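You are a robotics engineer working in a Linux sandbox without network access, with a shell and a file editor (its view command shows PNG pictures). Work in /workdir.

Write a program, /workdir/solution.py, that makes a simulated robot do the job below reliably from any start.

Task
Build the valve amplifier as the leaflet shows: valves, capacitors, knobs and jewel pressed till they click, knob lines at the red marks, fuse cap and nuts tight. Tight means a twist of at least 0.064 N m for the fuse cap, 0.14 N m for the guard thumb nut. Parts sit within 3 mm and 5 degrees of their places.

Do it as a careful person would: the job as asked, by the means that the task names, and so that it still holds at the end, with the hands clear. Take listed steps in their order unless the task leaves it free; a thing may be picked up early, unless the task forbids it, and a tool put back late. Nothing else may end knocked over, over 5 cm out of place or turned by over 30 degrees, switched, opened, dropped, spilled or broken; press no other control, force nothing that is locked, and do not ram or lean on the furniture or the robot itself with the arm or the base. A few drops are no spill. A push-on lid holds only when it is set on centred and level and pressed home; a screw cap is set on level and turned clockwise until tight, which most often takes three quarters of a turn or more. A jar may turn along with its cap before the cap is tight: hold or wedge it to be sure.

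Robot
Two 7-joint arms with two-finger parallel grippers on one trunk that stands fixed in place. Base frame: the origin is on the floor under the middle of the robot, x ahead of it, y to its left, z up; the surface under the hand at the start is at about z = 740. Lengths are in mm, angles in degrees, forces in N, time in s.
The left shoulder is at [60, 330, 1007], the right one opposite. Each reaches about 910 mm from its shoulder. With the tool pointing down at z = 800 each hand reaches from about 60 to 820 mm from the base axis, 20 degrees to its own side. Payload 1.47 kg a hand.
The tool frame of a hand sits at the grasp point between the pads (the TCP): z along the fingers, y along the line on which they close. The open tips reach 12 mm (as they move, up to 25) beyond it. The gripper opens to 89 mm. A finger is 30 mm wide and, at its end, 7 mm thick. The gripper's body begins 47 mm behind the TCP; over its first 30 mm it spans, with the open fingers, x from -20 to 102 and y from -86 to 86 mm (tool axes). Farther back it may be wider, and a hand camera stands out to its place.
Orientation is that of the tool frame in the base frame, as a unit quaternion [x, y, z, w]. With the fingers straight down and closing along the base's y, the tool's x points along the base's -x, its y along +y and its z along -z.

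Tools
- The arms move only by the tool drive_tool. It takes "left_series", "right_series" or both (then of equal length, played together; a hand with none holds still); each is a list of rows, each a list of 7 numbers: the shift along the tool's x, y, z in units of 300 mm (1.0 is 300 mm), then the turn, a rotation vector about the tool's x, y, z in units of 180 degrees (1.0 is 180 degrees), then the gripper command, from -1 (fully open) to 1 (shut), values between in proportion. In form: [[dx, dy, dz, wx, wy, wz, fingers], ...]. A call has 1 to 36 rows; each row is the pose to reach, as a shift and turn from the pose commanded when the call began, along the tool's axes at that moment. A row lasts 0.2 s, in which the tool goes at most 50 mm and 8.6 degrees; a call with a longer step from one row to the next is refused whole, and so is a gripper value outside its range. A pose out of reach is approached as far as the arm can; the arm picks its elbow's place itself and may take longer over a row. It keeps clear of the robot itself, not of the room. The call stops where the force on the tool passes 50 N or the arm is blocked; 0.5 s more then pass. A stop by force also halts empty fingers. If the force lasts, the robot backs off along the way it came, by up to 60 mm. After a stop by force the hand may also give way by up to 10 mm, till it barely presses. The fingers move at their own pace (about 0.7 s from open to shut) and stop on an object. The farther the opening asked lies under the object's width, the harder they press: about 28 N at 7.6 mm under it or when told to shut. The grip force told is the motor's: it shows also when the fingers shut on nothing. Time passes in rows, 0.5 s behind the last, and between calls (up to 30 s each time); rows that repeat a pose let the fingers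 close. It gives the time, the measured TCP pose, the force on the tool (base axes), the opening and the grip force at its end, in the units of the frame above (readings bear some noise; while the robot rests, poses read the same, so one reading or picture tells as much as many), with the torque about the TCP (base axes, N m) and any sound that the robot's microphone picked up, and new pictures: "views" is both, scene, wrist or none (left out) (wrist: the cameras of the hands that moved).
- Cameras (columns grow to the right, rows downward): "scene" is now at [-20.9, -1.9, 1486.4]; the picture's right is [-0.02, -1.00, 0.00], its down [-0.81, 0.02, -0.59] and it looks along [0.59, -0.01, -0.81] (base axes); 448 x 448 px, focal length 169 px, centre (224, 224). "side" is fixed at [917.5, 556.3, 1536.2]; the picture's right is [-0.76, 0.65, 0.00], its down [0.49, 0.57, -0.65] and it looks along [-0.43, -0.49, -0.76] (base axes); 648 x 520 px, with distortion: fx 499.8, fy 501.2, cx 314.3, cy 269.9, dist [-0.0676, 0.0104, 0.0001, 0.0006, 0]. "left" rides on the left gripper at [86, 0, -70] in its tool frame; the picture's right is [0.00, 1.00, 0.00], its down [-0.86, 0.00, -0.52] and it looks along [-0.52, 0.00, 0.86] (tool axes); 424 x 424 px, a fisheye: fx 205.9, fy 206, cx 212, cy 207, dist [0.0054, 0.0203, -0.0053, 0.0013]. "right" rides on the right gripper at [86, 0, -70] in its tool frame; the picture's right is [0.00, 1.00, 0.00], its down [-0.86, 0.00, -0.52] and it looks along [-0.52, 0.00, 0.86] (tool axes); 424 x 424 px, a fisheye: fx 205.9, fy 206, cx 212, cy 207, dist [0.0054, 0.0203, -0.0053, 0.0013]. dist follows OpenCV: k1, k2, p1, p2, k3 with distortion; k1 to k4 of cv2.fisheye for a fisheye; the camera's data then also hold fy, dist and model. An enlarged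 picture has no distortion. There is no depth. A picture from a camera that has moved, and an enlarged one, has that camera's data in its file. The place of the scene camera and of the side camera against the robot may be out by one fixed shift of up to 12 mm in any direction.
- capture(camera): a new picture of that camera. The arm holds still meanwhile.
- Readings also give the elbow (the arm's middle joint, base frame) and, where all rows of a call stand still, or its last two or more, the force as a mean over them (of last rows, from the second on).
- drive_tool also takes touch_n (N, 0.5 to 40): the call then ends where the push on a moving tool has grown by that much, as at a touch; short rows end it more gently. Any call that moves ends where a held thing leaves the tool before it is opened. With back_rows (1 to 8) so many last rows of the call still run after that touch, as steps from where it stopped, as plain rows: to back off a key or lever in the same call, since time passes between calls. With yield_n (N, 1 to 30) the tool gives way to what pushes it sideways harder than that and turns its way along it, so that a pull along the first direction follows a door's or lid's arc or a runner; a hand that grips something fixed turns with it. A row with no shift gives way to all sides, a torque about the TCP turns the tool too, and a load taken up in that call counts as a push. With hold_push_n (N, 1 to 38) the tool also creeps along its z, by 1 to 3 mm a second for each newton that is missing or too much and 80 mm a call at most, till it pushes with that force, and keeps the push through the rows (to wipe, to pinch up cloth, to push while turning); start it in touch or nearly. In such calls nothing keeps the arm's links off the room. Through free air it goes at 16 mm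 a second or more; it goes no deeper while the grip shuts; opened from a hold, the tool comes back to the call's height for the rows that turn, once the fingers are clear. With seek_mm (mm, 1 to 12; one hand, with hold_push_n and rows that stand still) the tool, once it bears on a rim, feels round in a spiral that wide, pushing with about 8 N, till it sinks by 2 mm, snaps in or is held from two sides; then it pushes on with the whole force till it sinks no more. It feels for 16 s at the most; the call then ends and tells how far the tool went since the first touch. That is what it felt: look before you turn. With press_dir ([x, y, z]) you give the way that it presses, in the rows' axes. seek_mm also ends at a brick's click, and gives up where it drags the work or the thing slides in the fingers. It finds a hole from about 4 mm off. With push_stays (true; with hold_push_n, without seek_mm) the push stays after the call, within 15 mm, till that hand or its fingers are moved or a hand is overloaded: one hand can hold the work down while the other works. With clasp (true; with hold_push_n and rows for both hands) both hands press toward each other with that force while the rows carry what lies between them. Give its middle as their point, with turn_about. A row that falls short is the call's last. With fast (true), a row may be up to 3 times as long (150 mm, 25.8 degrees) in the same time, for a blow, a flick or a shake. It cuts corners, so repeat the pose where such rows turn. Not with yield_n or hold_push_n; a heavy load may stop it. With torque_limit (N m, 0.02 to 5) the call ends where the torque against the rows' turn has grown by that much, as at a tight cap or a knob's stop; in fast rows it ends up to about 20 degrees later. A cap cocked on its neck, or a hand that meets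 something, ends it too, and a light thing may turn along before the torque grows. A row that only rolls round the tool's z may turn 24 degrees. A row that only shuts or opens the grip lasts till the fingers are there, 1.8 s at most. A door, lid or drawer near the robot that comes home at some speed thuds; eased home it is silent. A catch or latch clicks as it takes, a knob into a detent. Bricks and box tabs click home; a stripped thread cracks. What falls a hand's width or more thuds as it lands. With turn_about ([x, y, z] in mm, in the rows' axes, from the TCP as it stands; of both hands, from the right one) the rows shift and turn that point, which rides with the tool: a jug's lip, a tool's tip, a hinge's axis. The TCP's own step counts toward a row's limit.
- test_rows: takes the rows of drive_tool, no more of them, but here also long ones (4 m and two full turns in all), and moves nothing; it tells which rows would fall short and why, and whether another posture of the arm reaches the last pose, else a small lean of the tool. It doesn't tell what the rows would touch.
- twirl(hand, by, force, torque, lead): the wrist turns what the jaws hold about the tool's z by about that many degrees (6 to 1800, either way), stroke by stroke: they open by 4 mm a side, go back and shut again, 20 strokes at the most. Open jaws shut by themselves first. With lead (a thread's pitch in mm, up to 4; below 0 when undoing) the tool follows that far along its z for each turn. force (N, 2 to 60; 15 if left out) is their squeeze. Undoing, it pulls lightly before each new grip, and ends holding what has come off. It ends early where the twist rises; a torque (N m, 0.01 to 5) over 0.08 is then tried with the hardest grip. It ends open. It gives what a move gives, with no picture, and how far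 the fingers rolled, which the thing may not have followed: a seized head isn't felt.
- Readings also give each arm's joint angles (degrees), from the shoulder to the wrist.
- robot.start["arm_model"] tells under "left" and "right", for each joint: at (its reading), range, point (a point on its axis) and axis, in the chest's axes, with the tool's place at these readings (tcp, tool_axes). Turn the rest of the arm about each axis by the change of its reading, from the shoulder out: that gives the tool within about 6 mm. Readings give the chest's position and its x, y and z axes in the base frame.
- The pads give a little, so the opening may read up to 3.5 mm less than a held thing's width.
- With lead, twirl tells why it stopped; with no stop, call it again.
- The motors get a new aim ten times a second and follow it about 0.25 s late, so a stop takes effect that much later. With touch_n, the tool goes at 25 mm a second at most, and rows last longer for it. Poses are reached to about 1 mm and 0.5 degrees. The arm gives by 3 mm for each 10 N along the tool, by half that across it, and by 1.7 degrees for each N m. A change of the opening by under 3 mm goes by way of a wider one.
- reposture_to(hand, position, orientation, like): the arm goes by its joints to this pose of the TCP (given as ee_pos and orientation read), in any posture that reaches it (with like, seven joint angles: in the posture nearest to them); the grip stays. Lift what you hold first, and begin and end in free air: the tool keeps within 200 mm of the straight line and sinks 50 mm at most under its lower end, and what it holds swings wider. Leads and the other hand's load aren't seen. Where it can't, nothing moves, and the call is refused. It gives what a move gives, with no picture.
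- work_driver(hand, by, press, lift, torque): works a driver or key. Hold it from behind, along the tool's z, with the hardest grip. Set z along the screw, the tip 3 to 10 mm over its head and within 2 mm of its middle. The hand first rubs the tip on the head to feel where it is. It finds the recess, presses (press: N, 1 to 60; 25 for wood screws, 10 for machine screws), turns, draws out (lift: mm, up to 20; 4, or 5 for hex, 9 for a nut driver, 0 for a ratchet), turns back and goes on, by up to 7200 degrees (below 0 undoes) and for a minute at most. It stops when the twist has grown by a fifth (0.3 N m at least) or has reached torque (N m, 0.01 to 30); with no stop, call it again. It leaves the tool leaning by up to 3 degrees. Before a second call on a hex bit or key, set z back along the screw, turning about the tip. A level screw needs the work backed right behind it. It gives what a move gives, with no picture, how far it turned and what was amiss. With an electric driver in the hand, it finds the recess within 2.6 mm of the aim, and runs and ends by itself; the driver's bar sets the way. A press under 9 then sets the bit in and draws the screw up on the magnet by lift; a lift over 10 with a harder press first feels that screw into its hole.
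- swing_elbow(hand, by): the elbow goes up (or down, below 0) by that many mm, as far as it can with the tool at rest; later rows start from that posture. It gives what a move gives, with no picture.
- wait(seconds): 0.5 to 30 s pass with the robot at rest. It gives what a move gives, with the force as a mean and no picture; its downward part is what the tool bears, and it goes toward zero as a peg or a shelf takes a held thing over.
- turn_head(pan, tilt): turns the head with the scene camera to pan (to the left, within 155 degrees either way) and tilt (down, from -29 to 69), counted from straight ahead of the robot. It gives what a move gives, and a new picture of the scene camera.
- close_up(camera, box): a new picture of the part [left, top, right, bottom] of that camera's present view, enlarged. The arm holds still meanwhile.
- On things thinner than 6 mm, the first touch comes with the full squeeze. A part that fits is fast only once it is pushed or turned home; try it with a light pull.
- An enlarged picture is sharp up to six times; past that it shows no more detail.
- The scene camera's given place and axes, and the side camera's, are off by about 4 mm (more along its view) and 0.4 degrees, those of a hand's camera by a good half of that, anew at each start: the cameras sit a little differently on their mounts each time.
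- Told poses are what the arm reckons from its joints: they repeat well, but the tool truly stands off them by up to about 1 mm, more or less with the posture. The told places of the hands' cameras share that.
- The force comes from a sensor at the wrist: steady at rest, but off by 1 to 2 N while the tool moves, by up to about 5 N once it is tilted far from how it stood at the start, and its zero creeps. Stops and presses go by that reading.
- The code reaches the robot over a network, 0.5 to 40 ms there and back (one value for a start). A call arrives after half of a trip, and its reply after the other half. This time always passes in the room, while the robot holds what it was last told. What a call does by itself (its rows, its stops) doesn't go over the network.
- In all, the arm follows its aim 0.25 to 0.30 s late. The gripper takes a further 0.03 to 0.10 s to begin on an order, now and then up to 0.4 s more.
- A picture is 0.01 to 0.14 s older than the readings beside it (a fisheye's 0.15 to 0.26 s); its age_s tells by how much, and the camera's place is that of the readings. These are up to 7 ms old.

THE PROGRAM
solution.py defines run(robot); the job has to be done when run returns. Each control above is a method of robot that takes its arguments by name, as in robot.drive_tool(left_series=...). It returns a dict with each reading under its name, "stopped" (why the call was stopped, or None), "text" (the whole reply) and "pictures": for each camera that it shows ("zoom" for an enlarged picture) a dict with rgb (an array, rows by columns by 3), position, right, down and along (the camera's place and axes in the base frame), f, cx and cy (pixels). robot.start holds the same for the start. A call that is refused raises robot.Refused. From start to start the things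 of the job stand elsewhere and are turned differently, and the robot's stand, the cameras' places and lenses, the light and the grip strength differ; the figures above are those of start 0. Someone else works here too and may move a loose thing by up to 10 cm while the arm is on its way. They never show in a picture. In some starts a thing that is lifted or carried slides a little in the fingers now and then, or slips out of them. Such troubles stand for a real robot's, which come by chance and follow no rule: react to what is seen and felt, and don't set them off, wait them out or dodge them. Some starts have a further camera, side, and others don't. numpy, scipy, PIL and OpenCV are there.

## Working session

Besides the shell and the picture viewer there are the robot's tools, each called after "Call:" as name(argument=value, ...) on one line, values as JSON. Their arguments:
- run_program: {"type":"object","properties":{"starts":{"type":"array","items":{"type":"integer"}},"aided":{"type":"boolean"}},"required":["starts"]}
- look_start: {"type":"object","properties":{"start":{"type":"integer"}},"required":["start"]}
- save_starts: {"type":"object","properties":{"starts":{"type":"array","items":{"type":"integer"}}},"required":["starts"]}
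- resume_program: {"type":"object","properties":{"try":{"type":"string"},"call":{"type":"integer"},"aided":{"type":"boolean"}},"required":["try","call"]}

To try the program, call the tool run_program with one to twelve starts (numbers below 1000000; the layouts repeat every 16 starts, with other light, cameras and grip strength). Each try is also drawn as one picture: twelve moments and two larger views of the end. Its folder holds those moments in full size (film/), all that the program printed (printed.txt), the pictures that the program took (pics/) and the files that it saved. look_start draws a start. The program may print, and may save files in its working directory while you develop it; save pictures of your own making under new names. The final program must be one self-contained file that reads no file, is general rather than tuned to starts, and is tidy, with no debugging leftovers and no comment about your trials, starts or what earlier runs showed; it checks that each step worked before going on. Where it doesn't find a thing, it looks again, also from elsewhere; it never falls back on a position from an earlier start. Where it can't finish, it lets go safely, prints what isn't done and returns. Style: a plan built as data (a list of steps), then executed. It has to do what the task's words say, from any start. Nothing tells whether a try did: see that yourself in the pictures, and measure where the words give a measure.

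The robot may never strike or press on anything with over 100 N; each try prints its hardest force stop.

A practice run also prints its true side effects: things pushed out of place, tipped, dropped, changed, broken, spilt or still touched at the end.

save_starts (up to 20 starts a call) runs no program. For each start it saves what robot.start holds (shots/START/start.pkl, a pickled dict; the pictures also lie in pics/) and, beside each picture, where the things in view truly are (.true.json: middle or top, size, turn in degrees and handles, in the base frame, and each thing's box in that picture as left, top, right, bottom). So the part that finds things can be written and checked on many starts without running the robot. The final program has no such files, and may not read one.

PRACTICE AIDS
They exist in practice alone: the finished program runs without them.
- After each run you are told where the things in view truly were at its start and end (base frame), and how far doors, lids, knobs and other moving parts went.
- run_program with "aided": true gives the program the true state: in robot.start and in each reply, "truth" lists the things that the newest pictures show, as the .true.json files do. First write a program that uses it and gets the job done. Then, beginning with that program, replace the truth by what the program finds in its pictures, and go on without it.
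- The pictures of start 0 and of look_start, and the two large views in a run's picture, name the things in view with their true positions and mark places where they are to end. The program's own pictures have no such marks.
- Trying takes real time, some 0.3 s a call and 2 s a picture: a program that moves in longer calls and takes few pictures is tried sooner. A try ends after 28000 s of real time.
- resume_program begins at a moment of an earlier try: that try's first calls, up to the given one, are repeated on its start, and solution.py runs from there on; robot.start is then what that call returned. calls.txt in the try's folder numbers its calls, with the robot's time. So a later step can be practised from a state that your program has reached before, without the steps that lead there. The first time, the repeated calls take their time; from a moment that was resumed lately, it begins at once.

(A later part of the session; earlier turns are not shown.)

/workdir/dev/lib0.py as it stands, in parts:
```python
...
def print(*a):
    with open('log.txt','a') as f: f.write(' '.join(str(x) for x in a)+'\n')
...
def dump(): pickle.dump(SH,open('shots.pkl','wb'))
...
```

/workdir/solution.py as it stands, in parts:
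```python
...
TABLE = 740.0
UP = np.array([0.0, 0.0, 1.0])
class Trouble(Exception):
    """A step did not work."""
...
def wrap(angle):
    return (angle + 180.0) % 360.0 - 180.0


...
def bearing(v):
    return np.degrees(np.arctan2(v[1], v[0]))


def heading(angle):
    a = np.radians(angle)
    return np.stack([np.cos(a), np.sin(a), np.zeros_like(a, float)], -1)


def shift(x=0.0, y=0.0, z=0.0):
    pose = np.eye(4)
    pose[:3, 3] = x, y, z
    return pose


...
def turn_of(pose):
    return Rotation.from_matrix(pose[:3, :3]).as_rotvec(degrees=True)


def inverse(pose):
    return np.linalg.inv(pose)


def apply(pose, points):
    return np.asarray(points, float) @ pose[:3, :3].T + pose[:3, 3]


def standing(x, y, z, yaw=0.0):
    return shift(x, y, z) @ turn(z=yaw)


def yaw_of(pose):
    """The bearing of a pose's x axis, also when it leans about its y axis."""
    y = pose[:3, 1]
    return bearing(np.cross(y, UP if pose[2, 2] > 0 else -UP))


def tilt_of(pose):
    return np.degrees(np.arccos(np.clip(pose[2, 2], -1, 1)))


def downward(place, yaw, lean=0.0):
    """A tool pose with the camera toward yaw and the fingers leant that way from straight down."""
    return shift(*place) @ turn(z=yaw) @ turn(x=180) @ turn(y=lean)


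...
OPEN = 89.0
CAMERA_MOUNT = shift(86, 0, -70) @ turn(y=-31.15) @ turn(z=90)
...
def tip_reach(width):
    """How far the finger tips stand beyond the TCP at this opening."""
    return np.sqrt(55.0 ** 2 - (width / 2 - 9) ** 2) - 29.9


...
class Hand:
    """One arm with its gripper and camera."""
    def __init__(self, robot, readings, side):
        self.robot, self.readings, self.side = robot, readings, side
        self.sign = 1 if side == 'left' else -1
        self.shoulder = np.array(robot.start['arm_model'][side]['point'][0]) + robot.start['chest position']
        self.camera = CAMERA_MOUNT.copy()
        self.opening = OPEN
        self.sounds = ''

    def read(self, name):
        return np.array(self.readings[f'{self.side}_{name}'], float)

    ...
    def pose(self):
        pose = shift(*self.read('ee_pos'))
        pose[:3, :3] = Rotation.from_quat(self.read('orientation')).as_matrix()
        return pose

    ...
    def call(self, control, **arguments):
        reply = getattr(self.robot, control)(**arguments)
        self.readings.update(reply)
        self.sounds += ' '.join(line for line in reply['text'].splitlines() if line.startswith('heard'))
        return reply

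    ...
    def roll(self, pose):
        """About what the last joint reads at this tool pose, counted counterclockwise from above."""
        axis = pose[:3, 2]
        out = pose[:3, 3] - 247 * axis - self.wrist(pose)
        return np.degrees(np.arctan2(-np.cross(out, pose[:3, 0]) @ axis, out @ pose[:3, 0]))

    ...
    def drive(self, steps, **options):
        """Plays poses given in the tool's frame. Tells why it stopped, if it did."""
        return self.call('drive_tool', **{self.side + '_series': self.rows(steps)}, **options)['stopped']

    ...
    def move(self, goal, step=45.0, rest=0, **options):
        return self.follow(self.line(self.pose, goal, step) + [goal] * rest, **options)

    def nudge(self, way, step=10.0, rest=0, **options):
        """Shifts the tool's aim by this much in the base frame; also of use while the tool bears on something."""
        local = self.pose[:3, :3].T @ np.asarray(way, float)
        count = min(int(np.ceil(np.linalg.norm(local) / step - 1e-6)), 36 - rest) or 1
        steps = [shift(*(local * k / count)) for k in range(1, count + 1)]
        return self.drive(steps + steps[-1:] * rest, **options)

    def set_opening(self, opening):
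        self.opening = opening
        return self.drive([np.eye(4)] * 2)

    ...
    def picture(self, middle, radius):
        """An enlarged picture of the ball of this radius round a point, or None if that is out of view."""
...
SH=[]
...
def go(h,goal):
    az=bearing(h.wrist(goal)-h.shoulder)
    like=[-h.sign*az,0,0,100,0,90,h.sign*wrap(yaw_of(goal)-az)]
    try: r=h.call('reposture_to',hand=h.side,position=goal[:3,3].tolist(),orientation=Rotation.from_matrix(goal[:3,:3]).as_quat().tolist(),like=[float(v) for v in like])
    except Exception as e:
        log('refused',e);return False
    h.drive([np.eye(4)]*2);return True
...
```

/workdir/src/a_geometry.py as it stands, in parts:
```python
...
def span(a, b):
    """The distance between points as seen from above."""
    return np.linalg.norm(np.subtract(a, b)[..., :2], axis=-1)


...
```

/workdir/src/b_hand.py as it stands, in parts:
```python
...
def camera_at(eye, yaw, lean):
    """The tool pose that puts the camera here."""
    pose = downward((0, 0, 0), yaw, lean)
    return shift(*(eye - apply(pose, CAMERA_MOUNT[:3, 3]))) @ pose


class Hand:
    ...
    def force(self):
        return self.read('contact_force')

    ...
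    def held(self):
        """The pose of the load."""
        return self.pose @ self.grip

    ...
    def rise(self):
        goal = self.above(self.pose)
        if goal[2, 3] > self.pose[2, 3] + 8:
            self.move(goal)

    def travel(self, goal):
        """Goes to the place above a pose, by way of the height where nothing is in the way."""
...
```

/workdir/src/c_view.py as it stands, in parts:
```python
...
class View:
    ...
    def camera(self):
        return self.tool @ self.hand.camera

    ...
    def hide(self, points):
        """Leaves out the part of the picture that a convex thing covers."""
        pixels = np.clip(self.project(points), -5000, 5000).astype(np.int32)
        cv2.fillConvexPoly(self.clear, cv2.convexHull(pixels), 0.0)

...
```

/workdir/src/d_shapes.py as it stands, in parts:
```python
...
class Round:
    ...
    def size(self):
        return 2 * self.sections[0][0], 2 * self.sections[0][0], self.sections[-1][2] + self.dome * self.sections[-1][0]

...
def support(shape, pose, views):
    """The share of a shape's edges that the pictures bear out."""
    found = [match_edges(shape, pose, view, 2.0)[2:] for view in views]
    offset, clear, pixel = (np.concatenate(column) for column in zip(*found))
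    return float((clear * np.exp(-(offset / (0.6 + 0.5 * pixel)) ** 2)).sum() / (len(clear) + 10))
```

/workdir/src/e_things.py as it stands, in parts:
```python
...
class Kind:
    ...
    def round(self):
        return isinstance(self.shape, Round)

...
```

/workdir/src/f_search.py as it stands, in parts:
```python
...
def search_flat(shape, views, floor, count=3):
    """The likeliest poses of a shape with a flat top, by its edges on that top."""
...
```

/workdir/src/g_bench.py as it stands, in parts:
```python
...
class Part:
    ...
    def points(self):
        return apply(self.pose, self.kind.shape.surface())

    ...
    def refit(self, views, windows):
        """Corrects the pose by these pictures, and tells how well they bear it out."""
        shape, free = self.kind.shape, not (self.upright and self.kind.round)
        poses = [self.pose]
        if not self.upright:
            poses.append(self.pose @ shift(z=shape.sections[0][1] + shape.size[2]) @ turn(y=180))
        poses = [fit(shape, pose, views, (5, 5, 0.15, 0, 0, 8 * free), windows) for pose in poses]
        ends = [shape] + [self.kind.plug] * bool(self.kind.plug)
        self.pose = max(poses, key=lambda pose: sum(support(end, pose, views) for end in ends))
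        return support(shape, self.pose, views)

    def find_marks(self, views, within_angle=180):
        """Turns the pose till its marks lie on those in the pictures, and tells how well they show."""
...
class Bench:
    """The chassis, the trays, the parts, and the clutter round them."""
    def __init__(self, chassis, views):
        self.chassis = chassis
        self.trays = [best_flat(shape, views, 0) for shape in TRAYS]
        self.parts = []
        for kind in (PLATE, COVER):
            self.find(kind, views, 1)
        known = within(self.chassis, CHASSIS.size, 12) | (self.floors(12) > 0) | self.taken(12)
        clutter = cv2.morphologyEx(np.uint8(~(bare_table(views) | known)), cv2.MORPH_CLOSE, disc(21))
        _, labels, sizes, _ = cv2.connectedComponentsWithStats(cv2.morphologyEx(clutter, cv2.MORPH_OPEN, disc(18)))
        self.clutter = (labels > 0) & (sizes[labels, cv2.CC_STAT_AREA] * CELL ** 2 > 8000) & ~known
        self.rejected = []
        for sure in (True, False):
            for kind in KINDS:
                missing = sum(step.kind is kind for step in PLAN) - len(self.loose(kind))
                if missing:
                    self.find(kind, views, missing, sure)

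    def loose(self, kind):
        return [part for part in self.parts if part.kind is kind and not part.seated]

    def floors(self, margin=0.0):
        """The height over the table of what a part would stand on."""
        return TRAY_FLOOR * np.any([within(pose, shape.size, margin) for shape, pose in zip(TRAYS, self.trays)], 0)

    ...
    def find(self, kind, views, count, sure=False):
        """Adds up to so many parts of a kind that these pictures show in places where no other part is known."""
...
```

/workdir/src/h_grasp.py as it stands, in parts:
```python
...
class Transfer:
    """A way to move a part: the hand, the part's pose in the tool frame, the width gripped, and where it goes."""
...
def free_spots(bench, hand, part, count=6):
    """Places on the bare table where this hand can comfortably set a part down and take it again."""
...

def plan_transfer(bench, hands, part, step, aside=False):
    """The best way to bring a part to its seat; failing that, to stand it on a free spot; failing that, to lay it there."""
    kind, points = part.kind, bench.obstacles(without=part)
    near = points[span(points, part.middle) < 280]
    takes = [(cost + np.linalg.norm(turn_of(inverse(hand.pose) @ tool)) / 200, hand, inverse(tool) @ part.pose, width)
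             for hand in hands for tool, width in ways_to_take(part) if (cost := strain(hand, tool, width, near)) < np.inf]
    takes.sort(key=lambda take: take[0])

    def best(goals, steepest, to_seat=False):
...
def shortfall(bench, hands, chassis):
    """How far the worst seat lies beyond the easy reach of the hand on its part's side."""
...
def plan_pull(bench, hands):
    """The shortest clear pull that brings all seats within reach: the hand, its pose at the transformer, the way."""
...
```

```bash
cd /workdir; cat > src/i_work.py <<'EOF'
# ---------------------------------------------------------------- the work

SURVEY = [(410, 500, 12), (410, 300, 12), (410, 100, 12), (595, 100, 12), (595, 300, 12), (595, 500, 12),
          (760, 500, 23), (760, 300, 23), (760, 100, 23)]
WIDE = (12, 9, 9, 6, 6, 4, 3, 2, 1.5, 1)
SPIRAL = [(0, 0), (1, 0), (1, 1), (0, 1), (-1, 1), (-1, 0), (-1, -1), (0, -1), (1, -1), (2, -1), (2, 0), (2, 1), (1, 2),
          (0, 2), (-1, 2), (-2, 1), (-2, 0), (-2, -1), (-1, -2), (0, -2), (1, -2)]


class Builder:
    """Finds the things on the table and fits the parts."""

    def __init__(self, robot):
        readings = dict(robot.start)
        self.hands = [Hand(robot, readings, side) for side in ('right', 'left')]
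        self.bench = None

    # ---- looking

    def park(self, hand):
        goal = downward((300, hand.sign * 560, 1080), hand.sign * 40)
        if span(hand.pose[:3, 3], goal[:3, 3]) > 30:
            hand.travel(goal)

    def use(self, hand):
        """Clears the other arm out of this one's way."""
        for other in self.hands:
            if other is not hand:
                self.park(other)

    def survey(self, near=None):
        """Pictures of the whole table from above, or of the surroundings of a point."""
        views = []
        for hand, (x, y, lean) in product(self.hands, SURVEY):
            middle = np.array([x + 400 * np.tan(np.radians(lean - 12)), hand.sign * y, TABLE])
            if near is None or (abs(middle - near)[:2] < (190, 230)).all():
                self.use(hand)
                hand.opening *= bool(hand.load)
                hand.travel(camera_at((x, hand.sign * y, 1140), 0, lean))
                views += [hand.picture(middle + (0, side, 0), 150) for side in (-110, 110)]
        return views

    def view_from(self, hand, target, yaw, height=1040.0, slant=22.0):
        """Brings the camera to look down on a target from this side."""
        eye = target + (height - target[2]) * (UP + np.tan(np.radians(slant)) * heading(yaw))
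        self.use(hand)
        hand.travel(camera_at(eye, yaw, 0))

    def calibrate(self, chassis, views):
        """Looks at the chassis from several sides, which tells where it is and how the cameras sit on the hands."""
        middle = apply(chassis, DECK * UP)
        views = list(views)
        for hand in self.hands[::-1]:
            for side in (-150, -75, 0, 75):
                self.view_from(hand, middle, bearing(middle - hand.shoulder) + side * hand.sign)
                views += [hand.picture(apply(chassis, (x, -5, DECK)), 85) for x in (-60, 60)]
        chassis = fit(CHASSIS, chassis, views, (9, 9, 0, 0, 0, 3), WIDE, hands=self.hands)
        log('calibrated', chassis[:3, 3], yaw_of(chassis), [support(CHASSIS, chassis, [v for v in views if v.hand is h]) for h in self.hands], [((inverse(CAMERA_MOUNT) @ h.camera)[:3, 3], turn_of(inverse(CAMERA_MOUNT) @ h.camera)) for h in self.hands])
        if support(CHASSIS, chassis, views) < 0.5:
            raise Trouble('the chassis is not found')
        return chassis

    def take_stock(self):
        views = self.survey()
        self.bench = Bench(self.calibrate(search_flat(CHASSIS, views, 0)[0], views), views)

    def refit_chassis(self, views, spread, windows):
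        """Corrects the chassis' pose by pictures, if they bear it out."""
        bench = self.bench
        for view, part in product(views, bench.parts):
            if part.seated or part is view.hand.load:
                view.hide(part.points())
        pose = fit(CHASSIS, bench.chassis, views, (spread, spread, 0, 0, 0, spread / 5), windows)
        found = support(CHASSIS, pose, views)
        log('chassis', (pose - bench.chassis)[:3, 3], round(wrap(yaw_of(pose) - yaw_of(bench.chassis)), 2), 'support', round(found, 2))
        if found > 0.45:
            bench.move_chassis(pose)
        return found > 0.45

    def find_chassis(self, hand):
        """Looks for the chassis round the place where it was."""
        views, middle = [], apply(self.bench.chassis, DECK * UP)
        for side in (-60, 60):
            self.view_from(hand, middle, bearing(middle - hand.shoulder) + side, height=1130, slant=5)
            views.append(hand.picture(middle, 210))
        before = self.bench.chassis
        for pose in search_flat(CHASSIS, views, 0):
            self.bench.move_chassis(pose)
            if self.refit_chassis(views, 9, WIDE):
                return
        self.bench.move_chassis(before)
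        raise Trouble('the chassis is not found')

    def choose(self, kind):
        """The nearest loose part of a kind, looked for anew if none is known."""
        if not self.bench.loose(kind):
            lost = self.bench.last_seen.pop(kind, None)
            if lost is None or not self.bench.find(kind, self.survey(lost), 1):
                self.bench.find(kind, self.survey(), 1)
        if not self.bench.loose(kind):
            raise Trouble(f'no {kind.name} is found')
        return min(self.bench.loose(kind), key=lambda part: part.middle[0])

    def confirm(self, part, views):
        """Corrects a loose part's pose by close pictures. If they don't show it, it is no longer taken to be there."""
        before = part.pose
        found = part.refit(views, (6, 4, 3, 2, 1.5, 1))
        log('confirm', part.kind.name, (part.pose - before)[:3, 3], 'support', round(found, 2), part.pose[:3, 3])
        if found < 0.3:
            part.pose = before
            self.bench.lose(part)
            raise Trouble(f'the {part.kind.name} is not where it was seen')

    # ---- moving parts

    def pull_chassis(self):
        """Draws the chassis near by its transformer till the hands reach all seats."""
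        for _ in range(3):
            if shortfall(self.bench, self.hands, self.bench.chassis) < 6:
                return
            hand, tool, width, way = plan_pull(self.bench, self.hands)
            self.use(hand)
            hand.opening = OPEN
            hand.travel(tool)
            self.close_in(hand, tool, width, 45)
            hand.nudge(way, step=6)
            self.let_go(hand, OPEN, 45)
            self.bench.move_chassis(shift(*(hand.pose - tool)[:2, 3]) @ self.bench.chassis)
            self.find_chassis(hand)

    def close_in(self, hand, tool, width, depth):
        """Goes in along the fingers and shuts them on something of this width."""
        hand.go(tool @ shift(z=-depth))
        try:
            hand.go(tool, step=5, rest=1, touch_n=8)
            hand.set_opening(0)
            if not -4.5 < hand.width - width < 2.5:
                raise Trouble(f'the fingers shut to {hand.width} mm instead of {width} mm')
        except Trouble:
            self.let_go(hand, width + PLAY, depth)
            raise

    def let_go(self, hand, opening, depth):
        hand.set_opening(opening)
        hand.load = None
        hand.move(hand.pose @ shift(z=-depth), step=15)

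    def approach(self, part, step, aside):
        """Hovers over a part, looks at it, and settles how to take it."""
        kind, views = part.kind, []
        radius = max(kind.shape.size) / 2 + 20
        for look in range(2 if kind.marks or not part.upright else 1):
            transfer = plan_transfer(self.bench, self.hands, part, step, aside)
            hand, tool = transfer.hand, part.pose @ inverse(transfer.grip)
            hand.opening = transfer.width + PLAY
            self.use(hand)
            if look:
                self.view_from(hand, part.middle, bearing(part.middle - hand.shoulder)
                               - 100 * np.sign(hand.roll(tool)), height=1020)
            else:
                hand.travel(tool)
            views.append(hand.picture(part.middle, radius))
            self.confirm(part, views)
        if kind.marks and part.upright:
            before = yaw_of(part.pose)
            found = part.find_marks(views)
            log('marks', round(found, 2), round(wrap(yaw_of(part.pose) - before), 1))
        return plan_transfer(self.bench, self.hands, part, step, aside), views

    def pick(self, part, step, aside):
        transfer, views = self.approach(part, step, aside)
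        hand, kind = transfer.hand, part.kind
        log('transfer', hand.side, transfer.to_seat, round(transfer.cost, 1), 'lean', round(180 - tilt_of(transfer.grip)), transfer.goal[:3, 3])
        self.use(hand)
        hand.opening = transfer.width + PLAY
        tool = part.pose @ inverse(transfer.grip)
        depth = max(-apply(inverse(tool), part.points())[:, 2].min() + tip_reach(transfer.width) + 12, 20)
        hand.travel(tool)
        hand.go(tool @ shift(z=-depth), rest=2)
        self.confirm(part, views + [hand.picture(part.middle, max(kind.shape.size) / 2 + 15)])
        self.close_in(hand, part.pose @ inverse(transfer.grip), transfer.width, depth)
        hand.load, hand.grip = part, inverse(hand.pose) @ part.pose
        hand.grip = shift(y=-(inverse(hand.pose) @ [*part.middle, 1])[1]) @ hand.grip
        hand.go(shift(z=25) @ hand.pose, step=8)
        return transfer

    def check_load(self, hand, views, spread):
        """Corrects how the part sits in the fingers by pictures."""
        part, before = hand.load, hand.grip
        if hand.width < part.kind.shape.size[1] - 5:
            part.pose, hand.load = hand.held, None
            self.bench.lose(part)
            raise Trouble(f'the {part.kind.name} slipped out of the fingers')
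        shape, tool = part.kind.shape, views[0].tool
        part.pose = fit(shape, tool @ hand.grip, views, spread, (4, 3, 2, 1.5, 1, 1), frame=tool)
        marks = part.find_marks(views, 15) if part.kind.marks and part.upright else 0
        hand.grip = inverse(tool) @ part.pose
        log('load', (hand.grip - before)[:3, 3], turn_of(hand.grip @ inverse(before)), 'support', round(support(shape, part.pose, views), 2), 'marks', round(marks, 2))

    def put_down(self, transfer):
        """Sets the part down on a free spot."""
        hand, part = transfer.hand, transfer.hand.load
        hand.travel(transfer.goal @ inverse(hand.grip))
        hand.go(shift(z=20) @ transfer.goal @ inverse(hand.grip), rest=2)
        self.check_load(hand, [hand.picture(apply(hand.held, UP * part.kind.shape.size[2] / 2), 50)], (1, 0.3, 1, 0, 1, 0))
        hand.go(shift(z=6) @ transfer.goal @ inverse(hand.grip), rest=1)
        hand.nudge(-12 * UP, step=1, touch_n=3)
        part.pose = shift(z=transfer.goal[2, 3] - hand.held[2, 3]) @ hand.held
        self.let_go(hand, transfer.width + 2 * PLAY, 55)

    def align(self, hand, goal):
        """Brings the load's foot as close to this pose as the arm can."""
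        hand.go(goal @ inverse(hand.grip), rest=2)
        for _ in range(3):
            error = (goal - hand.held)[:3, 3] * (1, 1, 0)
            if abs(error).max() < 0.55:
                break
            hand.nudge(error * (abs(error) >= 0.55), rest=2)
        log('aligned', (hand.held - goal)[:3, 3], turn_of(hand.held @ inverse(goal)))

    def lower(self, hand, level, touch=3.0):
        """Lowers the load's foot to this height, unless it meets something. Tells whether it got there."""
        way = level - hand.held[2, 3]
        return not hand.nudge(way * UP, step=1 if way > -20 else 3, touch_n=touch) or hand.held[2, 3] < level + 1

    def enter(self, hand, rim):
        """Lowers the load into its seat's mouth, feeling round for it if it bears on the rim."""
        if self.lower(hand, rim - 3):
            return
        hand.nudge(-0.8 * UP, rest=1)
        for before, after in zip(SPIRAL, SPIRAL[1:]):
            level, load = hand.held[2, 3], hand.force[2]
            hand.nudge((*np.subtract(after, before), 0), rest=1)
            log('feel', after, round(hand.held[2, 3] - rim, 2), hand.force)
            if hand.held[2, 3] < level - 0.35 or hand.force[2] < min(1.5, load / 2):
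                if self.lower(hand, rim - 3):
                    return
        raise Trouble(f'the {hand.load.kind.name} does not go into its seat')

    def seat(self, transfer, step):
        """Brings the part over its seat, takes aim, and puts it home."""
        hand, part, bench = transfer.hand, transfer.hand.load, self.bench
        home = inverse(bench.chassis) @ transfer.goal

        def goal(lift):
            return shift(z=lift) @ bench.chassis @ home

        hand.travel(goal(step.entry + HOVER) @ inverse(hand.grip))
        part.pose = hand.held
        if not self.refit_chassis([hand.picture(goal(0)[:3, 3], 130)], 4, (6, 4, 3, 2, 1.5)):
            self.find_chassis(hand)
            hand.travel(goal(step.entry + HOVER) @ inverse(hand.grip))
        hand.go(goal(step.entry + HOVER) @ inverse(hand.grip), rest=2)
        if part.kind is PLATE:
            views = [hand.picture(apply(hand.held, (x, 0, 0)), 70) for x in (-85, 85)]
        else:
            views = [hand.picture(hand.held[:3, 3], 70)]
        self.check_load(hand, views, (1.5, 0.3, 0.3, 0.2, 0.5, 0.5))
        self.refit_chassis(views, 1, (2, 1.5, 1, 1))
        self.align(hand, goal(step.entry + 3))
        hand.sounds.clear()
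        level = goal(0)[2, 3]
        if step.twist:
            self.screw(hand, step, level)
        else:
            self.enter(hand, level + step.entry)
            self.press(hand, step, level)
        log('seated', (hand.held - goal(0))[:3, 3], turn_of(hand.held @ inverse(goal(0))), hand.sounds)
        part.pose, part.seated = goal(0), True
        self.let_go(hand, transfer.width + PLAY, max(part.kind.shape.size[2] - part.kind.tips + 10, 25))
        log_after(self, hand, part, step)

    def press(self, hand, step, level):
        """Lowers the part to the bottom of its seat, and presses it there till it clicks if it is to click."""
        if hand.held[2, 3] > level + 12:
            self.lower(hand, level + 5, touch=6)
        self.lower(hand, level - 3, touch=5)
        for push in (10, 16, 22) * step.click:
            if any('snap' in sound for sound in hand.sounds):
                break
            hand.drive([np.eye(4)] * 4, hold_push_n=push, press_dir=(-hand.pose[2, :3]).tolist())
        if hand.held[2, 3] > level + 2.5 or step.click and not any('snap' in sound for sound in hand.sounds):
            raise Trouble(f'the {step.kind.name} does not go home')

    def screw(self, hand, step, level):
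        self.lower(hand, level - 3)
        log('screw starts at', hand.held[2, 3] - TABLE)
        for _ in range(2):
            reply = hand.call('twirl', hand=hand.side, by=720, force=20, torque=step.twist, lead=1.0)
            log('twirl', hand.held[2, 3] - TABLE, reply['text'][-900:], {k: v for k, v in reply.items() if not k.startswith(('left', 'right', 'text', 'pictures', 'truth', 'chest', 'head'))})
            if reply['stopped']:
                break

    def recover(self):
        """Gets the hands clear, and sets down what they hold."""
        for hand in self.hands:
            if hand.load:
                hand.nudge(30 * UP)
            hand.rise()
            if hand.load:
                spot = free_spots(self.bench, hand, hand.load)[0]
                yaw = bearing(spot - hand.shoulder) - yaw_of(hand.pose) + yaw_of(hand.held)
                self.put_down(Transfer(hand, hand.grip, hand.width, standing(*spot, yaw), False, 0))

    def install(self, step):
        """Fits one part, starting over where something goes wrong."""
        for _ in range(7):
            try:
                log('STEP', step.kind.name, step.seat, self.hands[0].readings['clock'])
                transfer = self.pick(self.choose(step.kind), step, False)
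                if transfer.to_seat:
                    return self.seat(transfer, step)
                self.put_down(transfer)
            except Trouble as trouble:
                print(f'{step.kind.name}: {trouble}')
                log('TROUBLE', trouble)
                self.recover()
        raise Trouble(f'the {step.kind.name} could not be fitted')


EOF
python3 - <<'EOF'
s=open('/workdir/src/g_bench.py').read()
s=s.replace("        self.rejected = []\n","        self.rejected, self.last_seen = [], {}\n")
s=s.replace('''    def floors(self''','''    def lose(self, part):
        """Forgets a part that is not where it was taken to be."""
        self.parts.remove(part)
        self.rejected.append(part)
        self.last_seen[part.kind] = part.middle

    def move_chassis(self, pose):
        for part in self.parts:
            if part.seated:
                part.pose = pose @ inverse(self.chassis) @ part.pose
        self.chassis = pose

    def floors(self''')
open('/workdir/src/g_bench.py','w').write(s)
EOF
cat > dev/debug.py <<'EOF'
import time, pickle, os, traceback
np.set_printoptions(precision=2, suppress=True, linewidth=250, legacy='1.25')
_N=[0];SH=[];T0=time.time()
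def log(*a):
    with open('log.txt','a') as f: f.write(' '.join(str(x) for x in a)+'\n')
def log_call(h,control,args,r):
    _N[0]+=1;rows=args.get(h.side+'_series')
    o={k:v for k,v in args.items() if not k.endswith('series') and k not in('hand','position','orientation','like')}
    extra=[l for l in r['text'].splitlines() if l.startswith('heard')]
    log(f'   #{_N[0]} {r["clock"]} {h.side[0]} {control[:5]} {len(rows) if rows else ""} {o or ""} p{h.pose[:3,3]} F{h.force} M{h.read("moment")} w{h.width} q7={h.read("joint angles")[6]:.0f}',(r['stopped'] or '')[:95],*extra)
def log_picture(h,r,pose):
    _N[0]+=1
    s=dict(pic=r['pictures']['zoom'],pose=pose,side=h.side,width=h.width,tag=_N[0],camera=h.camera.copy(),truth=r.get('truth'),load=(KINDS.index(h.load.kind),h.grip.copy()) if h.load else None,
           chassis=B[0].bench.chassis.copy() if B[0].bench else None,parts=[(KINDS.index(p.kind),p.pose.copy(),p.seated) for p in B[0].bench.parts] if B[0].bench else [])
    os.makedirs('shots',exist_ok=True);pickle.dump(s,open(f'shots/{_N[0]:04d}.pkl','wb'));log(f'   #{_N[0]} picture')
def log_after(b,hand,part,step):
    hand.drive([np.eye(4)]);v=hand.picture(part.middle,max(part.kind.shape.size)/2+25)
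    p=fit(part.kind.shape,part.pose,[v],(.3,.3,4,1,1,0),(4,3,2,1.5,1));o=f'after {(p-part.pose)[:3,3]} tilt {tilt_of(p):.1f} support {support(part.kind.shape,p,[v]):.2f}'
    if part.kind.marks:
        q=Part(part.kind,p);m=q.find_marks([v],30);o+=f' marks {m:.2f} {wrap(yaw_of(q.pose)-yaw_of(part.pose)):.1f}'
    for t in pickle.load(open(f'shots/{_N[0]:04d}.pkl','rb'))['truth'] or []:
        if t['name'].endswith(part.kind.name) and span(t['centre'],part.middle)<15: o+=f' TRUTH {apply(inverse(b.bench.chassis),t["centre"])} foot {t["foot_top_z"][0]-TABLE} tilt {t["tilt"]} yaw {wrap(t["yaw"]-yaw_of(b.bench.chassis)):.0f}'
    log(o)
def save_state(b,k):
    pickle.dump(dict(k=k,n=_N[0],cams=[h.camera for h in b.hands],open=[h.opening for h in b.hands],bench={**b.bench.__dict__,'parts':[(KINDS.index(p.kind),p.pose,p.seated) for p in b.bench.parts],'rejected':[],'last_seen':{}}),open(f'state{k}.pkl','wb'))
    log('STATE',k,'call',_N[0],'wall',round(time.time()-T0))
def load_state(b,path):
    s=pickle.load(open(path,'rb'));_N[0]=s['n']
    for h,c,o in zip(b.hands,s['cams'],s['open']): h.camera,h.opening=c,o
    b.bench=Bench.__new__(Bench);b.bench.__dict__.update(s['bench']);b.bench.parts=[Part(KINDS[k],p,se) for k,p,se in s['bench']['parts']]
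    return s['k']
B=[None]
EOF
cat > dev/main.py <<'EOF'
def run(robot):
    b=B[0]=Builder(robot);first=0
    try:
        if RESUME: first=load_state(b,RESUME)
        else:
            b.take_stock();save_state(b,-1)
        if first<=0: b.pull_chassis()
        for k,step in enumerate(PLAN):
            if k<first or k>=LAST: continue
            save_state(b,k);b.install(step)
        save_state(b,99)
        for h in b.hands: b.park(h)
    except Exception:
        log(traceback.format_exc());print(traceback.format_exc()[-600:])
EOF
cat > dv.sh <<'EOF'
#!/bin/bash
# dev build: ./dv.sh [state.pkl] [last]
cd /workdir; (cat src/[a-i]_*.py dev/debug.py; echo "RESUME='$1'; LAST=${2:-99}"; cat ${3:-dev/main.py}) > solution.py; python3 -m py_compile solution.py
EOF
chmod +x dv.sh; ./dv.sh "" 9
```

```text
(no output)
```

Call:
run_program(starts=[0], aided=true)

```text
start 0: the program ran to its end; ended at 545 s after 392 calls; force stops 0; side effects: none; picture: runs/014_start0/film.png
truly, at the start (base frame, mm): amplifier chassis middle [479.0, -28.0, 815.0], turned 29.0 degrees; guard plate middle [700.0, 285.0, 757.0], turned -90.0 degrees; transformer cover middle [612.0, 360.0, 771.0], turned -90.0 degrees; fuse middle [542.0, 200.0, 762.0], turned -90.0 degrees; spacer sleeve middle [620.0, 260.0, 788.0], turned -90.0 degrees; spacer sleeve middle [620.0, 200.0, 788.0], turned -90.0 degrees; fuse cap middle [420.0, 210.0, 751.0], turned 145.0 degrees; guard thumb nut middle [530.0, 361.0, 753.0], turned -24.0 degrees; guard thumb nut middle [452.0, 350.0, 747.0], turned -78.0 degrees; large valve middle [662.0, -260.0, 782.0], turned -62.0 degrees; small valve middle [589.0, -262.0, 773.0], turned -107.0 degrees; capacitor middle [593.0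, -379.0, 773.0], turned 74.0 degrees; pointer knob middle [519.0, -266.0, 755.0], turned -57.0 degrees; large valve middle [812.0, -312.0, 776.0], turned -162.0 degrees; small valve middle [594.0, -336.0, 773.0], turned -32.0 degrees; capacitor middle [750.0, -347.0, 767.0], turned 61.0 degrees
truly, at the end (base frame, mm): amplifier chassis middle [451.0, -38.0, 815.0], turned 21.0 degrees; guard plate middle [700.0, 285.0, 757.0], turned -90.0 degrees; transformer cover middle [430.0, 18.0, 814.0], turned 21.0 degrees; fuse middle [569.0, -67.0, 805.0], turned -176.0 degrees; spacer sleeve middle [620.0, 260.0, 788.0], turned -90.0 degrees; spacer sleeve middle [620.0, 200.0, 788.0], turned -90.0 degrees; fuse cap middle [569.0, -68.0, 817.0], turned -77.0 degrees; guard thumb nut middle [530.0, 361.0, 753.0], turned -24.0 degrees; guard thumb nut middle [452.0, 350.0, 747.0], turned -78.0 degrees; large valve middle [436.0, -58.0, 825.0], turned 21.0 degrees; small valve middle [396.0, -74.0, 816.0], turned 18.0 degrees; capacitor middle [358.0, -8.0, 818.0], turned -175.0 degrees; pointer knob middle [519.0, -266.0, 755.0], turned -57.0 degrees; large valve middle [478.0, -42.0, 826.0], turned 21.0 degrees; small valve middle [516.0, -27.0, 816.0], turned 21.0 degrees; capacitor middle [503.0, 46.0, 818.0], turned 21.0 degrees
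```

```bash
cd /workdir; grep -v '^   #' runs/014_start0/log.txt | grep -v '^found' | cut -c1-1200
```

```text
calibrated [479.57 -27.53 740.  ] 29.075439975470875 [0.8537290234939102, 0.803309724563512] [(array([-1.28,  0.27, -4.01]), array([ 0.14,  0.3 , -0.01])), (array([ 0.77, -0.8 , -4.46]), array([-0.34,  0.06,  0.09]))]
STATE -1 call 110 wall 194
STATE 0 call 110 wall 194
STEP capacitor (-78, 60, 50) 93.1
confirm capacitor [-0.06  0.31 -0.01] support 0.61 [ 593.74 -378.95  746.01]
transfer right True 3.5 lean 0 [382.24 -13.   790.  ]
confirm capacitor [ 0.04  0.14 -0.01] support 0.66 [ 593.78 -378.81  746.  ]
chassis [-0.37 -0.05 -0.  ] -0.03 support 0.86
load [-0.29 -0.03 -0.  ] [-0.    0.15  0.  ] support 0.5 marks 0
chassis [-0.19  0.08  0.  ] 0.09 support 0.8
aligned [ 0.04 -0.3   0.  ] [-0.2  -0.13 -0.03]
feel (1, 0) -1.3 [-2.6 -0.3  1.1]
seated [0.99 1.2  0.5 ] [-0.07  0.17  0.19] ['heard: snap']
after [ 0.16 -0.1  -2.19] tilt 0.4 support 0.45 TRUTH [-76.32  60.27  78.  ] foot 50.0 tilt 4 yaw 164
STATE 1 call 138 wall 243
STEP capacitor (78, 60, 50) 153.5
confirm capacitor [-0.26  0.38  0.  ] support 0.65 [ 750.53 -346.55  740.09]
transfer right True 3.8 lean 0 [517.94  62.88 790.  ]
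confirm capacitor [-0.1  -0.03  0.02] support 0.71 [ 750.43 -346.59  740.11]
chassis [-0.03 -0.03  0.  ] -0.08 support 0.88
load [-0.18 -0.05 -0.06] [ 0.    0.09 -0.  ] support 0.46 marks 0
chassis [-0.24  0.07  0.  ] -0.01 support 0.82
aligned [-0.01  0.39  0.16] [-0.08 -0.18 -0.19]
seated [1.   0.41 0.46] [-0.17 -0.31 -0.19] ['heard: snap']
after [-0.21  0.15 -1.61] tilt 0.5 support 0.54 TRUTH [79.1  59.54 78.  ] foot 50.0 tilt 3 yaw -0
STATE 2 call 164 wall 278
STEP transformer cover (0, 60, 49.0) 184.8
confirm transformer cover [ 0.41 -1.11 -0.03] support 0.6 [612.79 361.52 745.99]
transfer left True 5.8 lean 0 [449.62  25.   789.  ]
confirm transformer cover [-0.07  0.09 -0.12] support 0.64 [612.72 361.61 745.88]
chassis [ 0.92 -0.43  0.  ] 0.02 support 0.86
load [-0.89 -0.1   0.13] [-0.03  0.11  0.1 ] support 0.66 marks 0
chassis [-0.24 -0.29  0.  ] 0.04 support 0.81
aligned [0.23 0.45 0.35] [ 0.07  0.27 -0.17]
seated [-0.86 -0.67  0.15] [-0.09 -0.01 -0.17] []
after [-0.08 -0.12 -1.42] tilt 0.1 support 0.66 TRUTH [-0.34 59.9  74.  ] foot 49.0 tilt 0 yaw -0
STATE 3 call 191 wall 317
STEP small valve (-64, -12, 49.0) 222.4
confirm small valve [-0.53  1.02  0.01] support 0.46 [ 591.49 -261.63  746.06]
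confirm small valve [0.02 0.04 0.01] support 0.44 [ 591.51 -261.59  746.07]
marks 0.77 3.2
transfer right True 5.9 lean 0 [429.35 -69.79 789.  ]
confirm small valve [0.14 0.21 0.04] support 0.47 [ 591.66 -261.37  746.11]
chassis [-0.1   0.65  0.  ] -0.06 support 0.93
load [-0.5   0.   -0.07] [-0.01  0.13 -3.52] support 0.49 marks 0.69
chassis [-0.06 -0.02  0.  ] -0.05 support 0.87
aligned [-0.34 -0.45 -0.12] [-0.31  0.07  0.23]
feel (1, 0) -1.91 [-2.1 -0.9  0.9]
feel (1, 1) -1.91 [-2.4 -2.   1.4]
feel (0, 1) -1.91 [-1.2 -2.7  1.1]
feel (-1, 1) -1.82 [ 0.8 -2.1  0.5]
feel (-1, 0) -1.72 [0.8 1.3 0.2]
feel (-1, -1) -1.12 [1.2 1.4 0. ]
seated [-0.29 -0.63 -0.02] [ 0.29 -0.22  0.12] ['heard: snap']
after [-0.28  0.07  1.48] tilt 0.9 support 0.45 marks 0.62 -0.6 TRUTH [-64.16 -14.13  76.  ] foot 49.0 tilt 1 yaw -3
STATE 4 call 233 wall 372
STEP large valve (-22, -12, 49.0) 281.3
confirm large valve [-0.07 -0.69 -0.  ] support 0.43 [ 663.95 -259.77  746.04]
confirm large valve [ 0.06  0.24 -0.01] support 0.45 [ 664.   -259.53  746.03]
marks 0.53 -1.8
transfer right True 5.8 lean 0 [465.85 -48.7  789.  ]
confirm large valve [-0.17  0.64  0.06] support 0.44 [ 663.84 -258.89  746.09]
chassis [ 0.48  0.14 -0.  ] 0.08 support 0.92
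load [-1.45 -0.02 -0.09] [ 0.03  0.06 -4.76] support 0.57 marks 0.35
chassis [-0.45  0.07  0.  ] -0.1 support 0.86
aligned [ 0.28 -0.11  0.08] [-0.1   0.02  0.29]
seated [0.   0.06 0.48] [-0.24  0.11  0.29] ['heard: snap']
after [-0.39 -0.22  6.19] tilt 0.6 support 0.57 marks 0.46 13.3 TRUTH [-21.74 -13.88  85.  ] foot 49.0 tilt 2 yaw 0
STATE 5 call 263 wall 412
STEP large valve (22, -12, 49.0) 325.2
confirm large valve [0.04 0.05 0.01] support 0.61 [ 813.45 -313.55  740.08]
confirm large valve [-0.01 -0.25  0.04] support 0.59 [ 813.44 -313.8   740.12]
marks 1.12 0.0
transfer right True 17.2 lean 10 [504.36 -27.17 789.  ]
confirm large valve [-0.04  0.17  0.04] support 0.5 [ 813.4  -313.63  740.17]
chassis [ 0.14 -0.05 -0.  ] 0.09 support 0.87
load [-0.62 -0.01 -0.03] [-0.01 -0.04  0.01] support 0.66 marks 0.0
chassis [-0.31  0.11  0.  ] 0.0 support 0.81
aligned [ 0.05 -0.41 -0.22] [ 0.44 -0.18  0.12]
feel (1, 0) -1.79 [-2.3 -0.6  0.9]
feel (1, 1) -1.79 [-3.4 -1.7  1.2]
feel (0, 1) -1.79 [-1.7 -2.3  0.5]
seated [0.45 0.6  0.59] [0.36 0.03 0.11] ['heard: snap']
after [-0.18  0.04  5.09] tilt 0.5 support 0.36 marks 0.01 19.1 TRUTH [ 23.13 -13.69  86.  ] foot 49.0 tilt 4 yaw -0
STATE 6 call 300 wall 465
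STEP small valve (64, -12, 49.0) 381.0
confirm small valve [ 0.1  -1.73  0.  ] support 0.41 [ 595.53 -334.22  746.01]
confirm small valve [-0.23 -0.14  0.02] support 0.38 [ 595.31 -334.36  746.03]
marks 0.41 -3.5
transfer right True 7.3 lean 0 [540.9   -6.67 789.  ]
confirm small valve [0.43 0.11 0.03] support 0.42 [ 595.73 -334.25  746.06]
chassis [-0.06 -0.27 -0.  ] 0.0 support 0.86
load [-1.84  0.03 -0.05] [ 0.    0.   -1.29] support 0.42 marks 0.74
chassis [ 0.05  0.18 -0.  ] 0.02 support 0.78
aligned [-0.11  0.35  0.6 ] [-0.11 -0.15  0.33]
feel (1, 0) -0.98 [-3.3 -1.3  1.6]
feel (1, 1) -1.47 [-3.9 -3.4  1.8]
feel (0, 1) -1.47 [-2.6 -3.2  1.5]
feel (-1, 1) -1.58 [-0.4 -2.3  0.9]
feel (-1, 0) -1.48 [ 0.  -1.1 -0.1]
seated [-1.11  0.66  0.12] [-0.1   0.31  0.33] ['heard: snap']
after [-0.33  0.13  6.27] tilt 0.6 support 0.45 marks 0.65 7.7 TRUTH [ 64.37 -13.64  76.  ] foot 49.0 tilt 1 yaw -0
STATE 7 call 338 wall 509
STEP fuse (100, -70, 49.0) 428.5
confirm fuse [-0.45 -0.41  0.01] support 0.66 [542.39 200.26 746.1 ]
transfer left True 3.4 lean 0 [600.53 -39.94 789.  ]
confirm fuse [-0.15  0.1   0.01] support 0.52 [542.25 200.36 746.12]
chassis [ 0.21  0.28 -0.  ] 0.14 support 0.76
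load [-0.26 -0.06 -0.09] [-0.01  0.22 -0.  ] support 0.66 marks 0
chassis [ 0.3  -0.22  0.  ] -0.1 support 0.76
aligned [-0.21  0.46 -0.29] [0.01 0.32 0.07]
seated [-0.25 -0.13  0.21] [-0.09  0.37  0.07] []
after [-0.12  0.13  0.97] tilt 0.6 support 0.60 TRUTH [ 99.85 -70.15  65.  ] foot 49.0 tilt 0 yaw 165
STATE 8 call 365 wall 542
STEP fuse cap (100, -70, 60) 461.9
confirm fuse cap [ 0.29 -0.2   0.  ] support 0.77 [420.96 209.78 739.99]
transfer left True 5.4 lean 0 [601.06 -39.79 800.  ]
confirm fuse cap [-0.08 -0.2  -0.  ] support 0.81 [420.88 209.57 739.99]
chassis [-0.49 -0.43 -0.  ] 0.09 support 0.75
load [-0.27 -0.06  0.06] [ 0.   -0.04 -0.  ] support 0.65 marks 0
chassis [-0.38  0.07 -0.  ] 0.02 support 0.76
aligned [-0.08 -0.07  0.52] [-0.01 -0.06  0.21]
screw starts at 67.22419205011431
twirl 84.02700407014129 clock: 536.3
left_ee_pos: [622.7, -28.0, 857.0]
left_orientation: [0.76, 0.649, -0.002, -0.002]
left_contact_force: [1.1, -0.1, 0.7]
left_moment: [0.02, 0.11, 0.02]
left_grip_width: 88.8
left_gripper_force: 0.0
left_joint angles: [42.2, 47.2, -15.8, 67.6, 12.7, 67.2, 107.2]
left_elbow: [254.1, 173.0, 1169.0]
right_ee_pos: [300.0, -559.6, 1080.2]
right_orientation: [0.94, -0.341, 0.0, 0.001]
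right_contact_force: [0.6, -0.3, -0.5]
right_moment: [0.03, 0.09, -0.01]
right_grip_width: 30.5
right_gripper_force: 0.0
right_joint angles: [-42.6, -28.4, -0.9, 125.0, -0.5, 83.3, -3.4]
right_elbow: [-9.0, -268.1, 1289.7]
chest position: [0.1, -0.1, 1007.0]
chest axes: [[1.0, 0.0, 0.0], [0.0, 1.0, 0.0], [0.0, 0.0, 1.0]]
head pan, tilt: [-1.3, 53.8]
stopped: the force on the tool changed by as much as was asked; the commanded pose is now the measured one
fingers rolled: 222.0
strokes: 5 {'stopped': 'the force on the tool changed by as much as was asked; the commanded pose is now the measured one', 'clock': 536.3, 'fingers rolled': 222.0, 'strokes': 5}
seated [22.13 11.31 24.03] [  0.41   0.33 111.94] []
after [ 0.03 -0.03  0.26] tilt 0.1 support 0.09
STATE 99 call 389 wall 606
```

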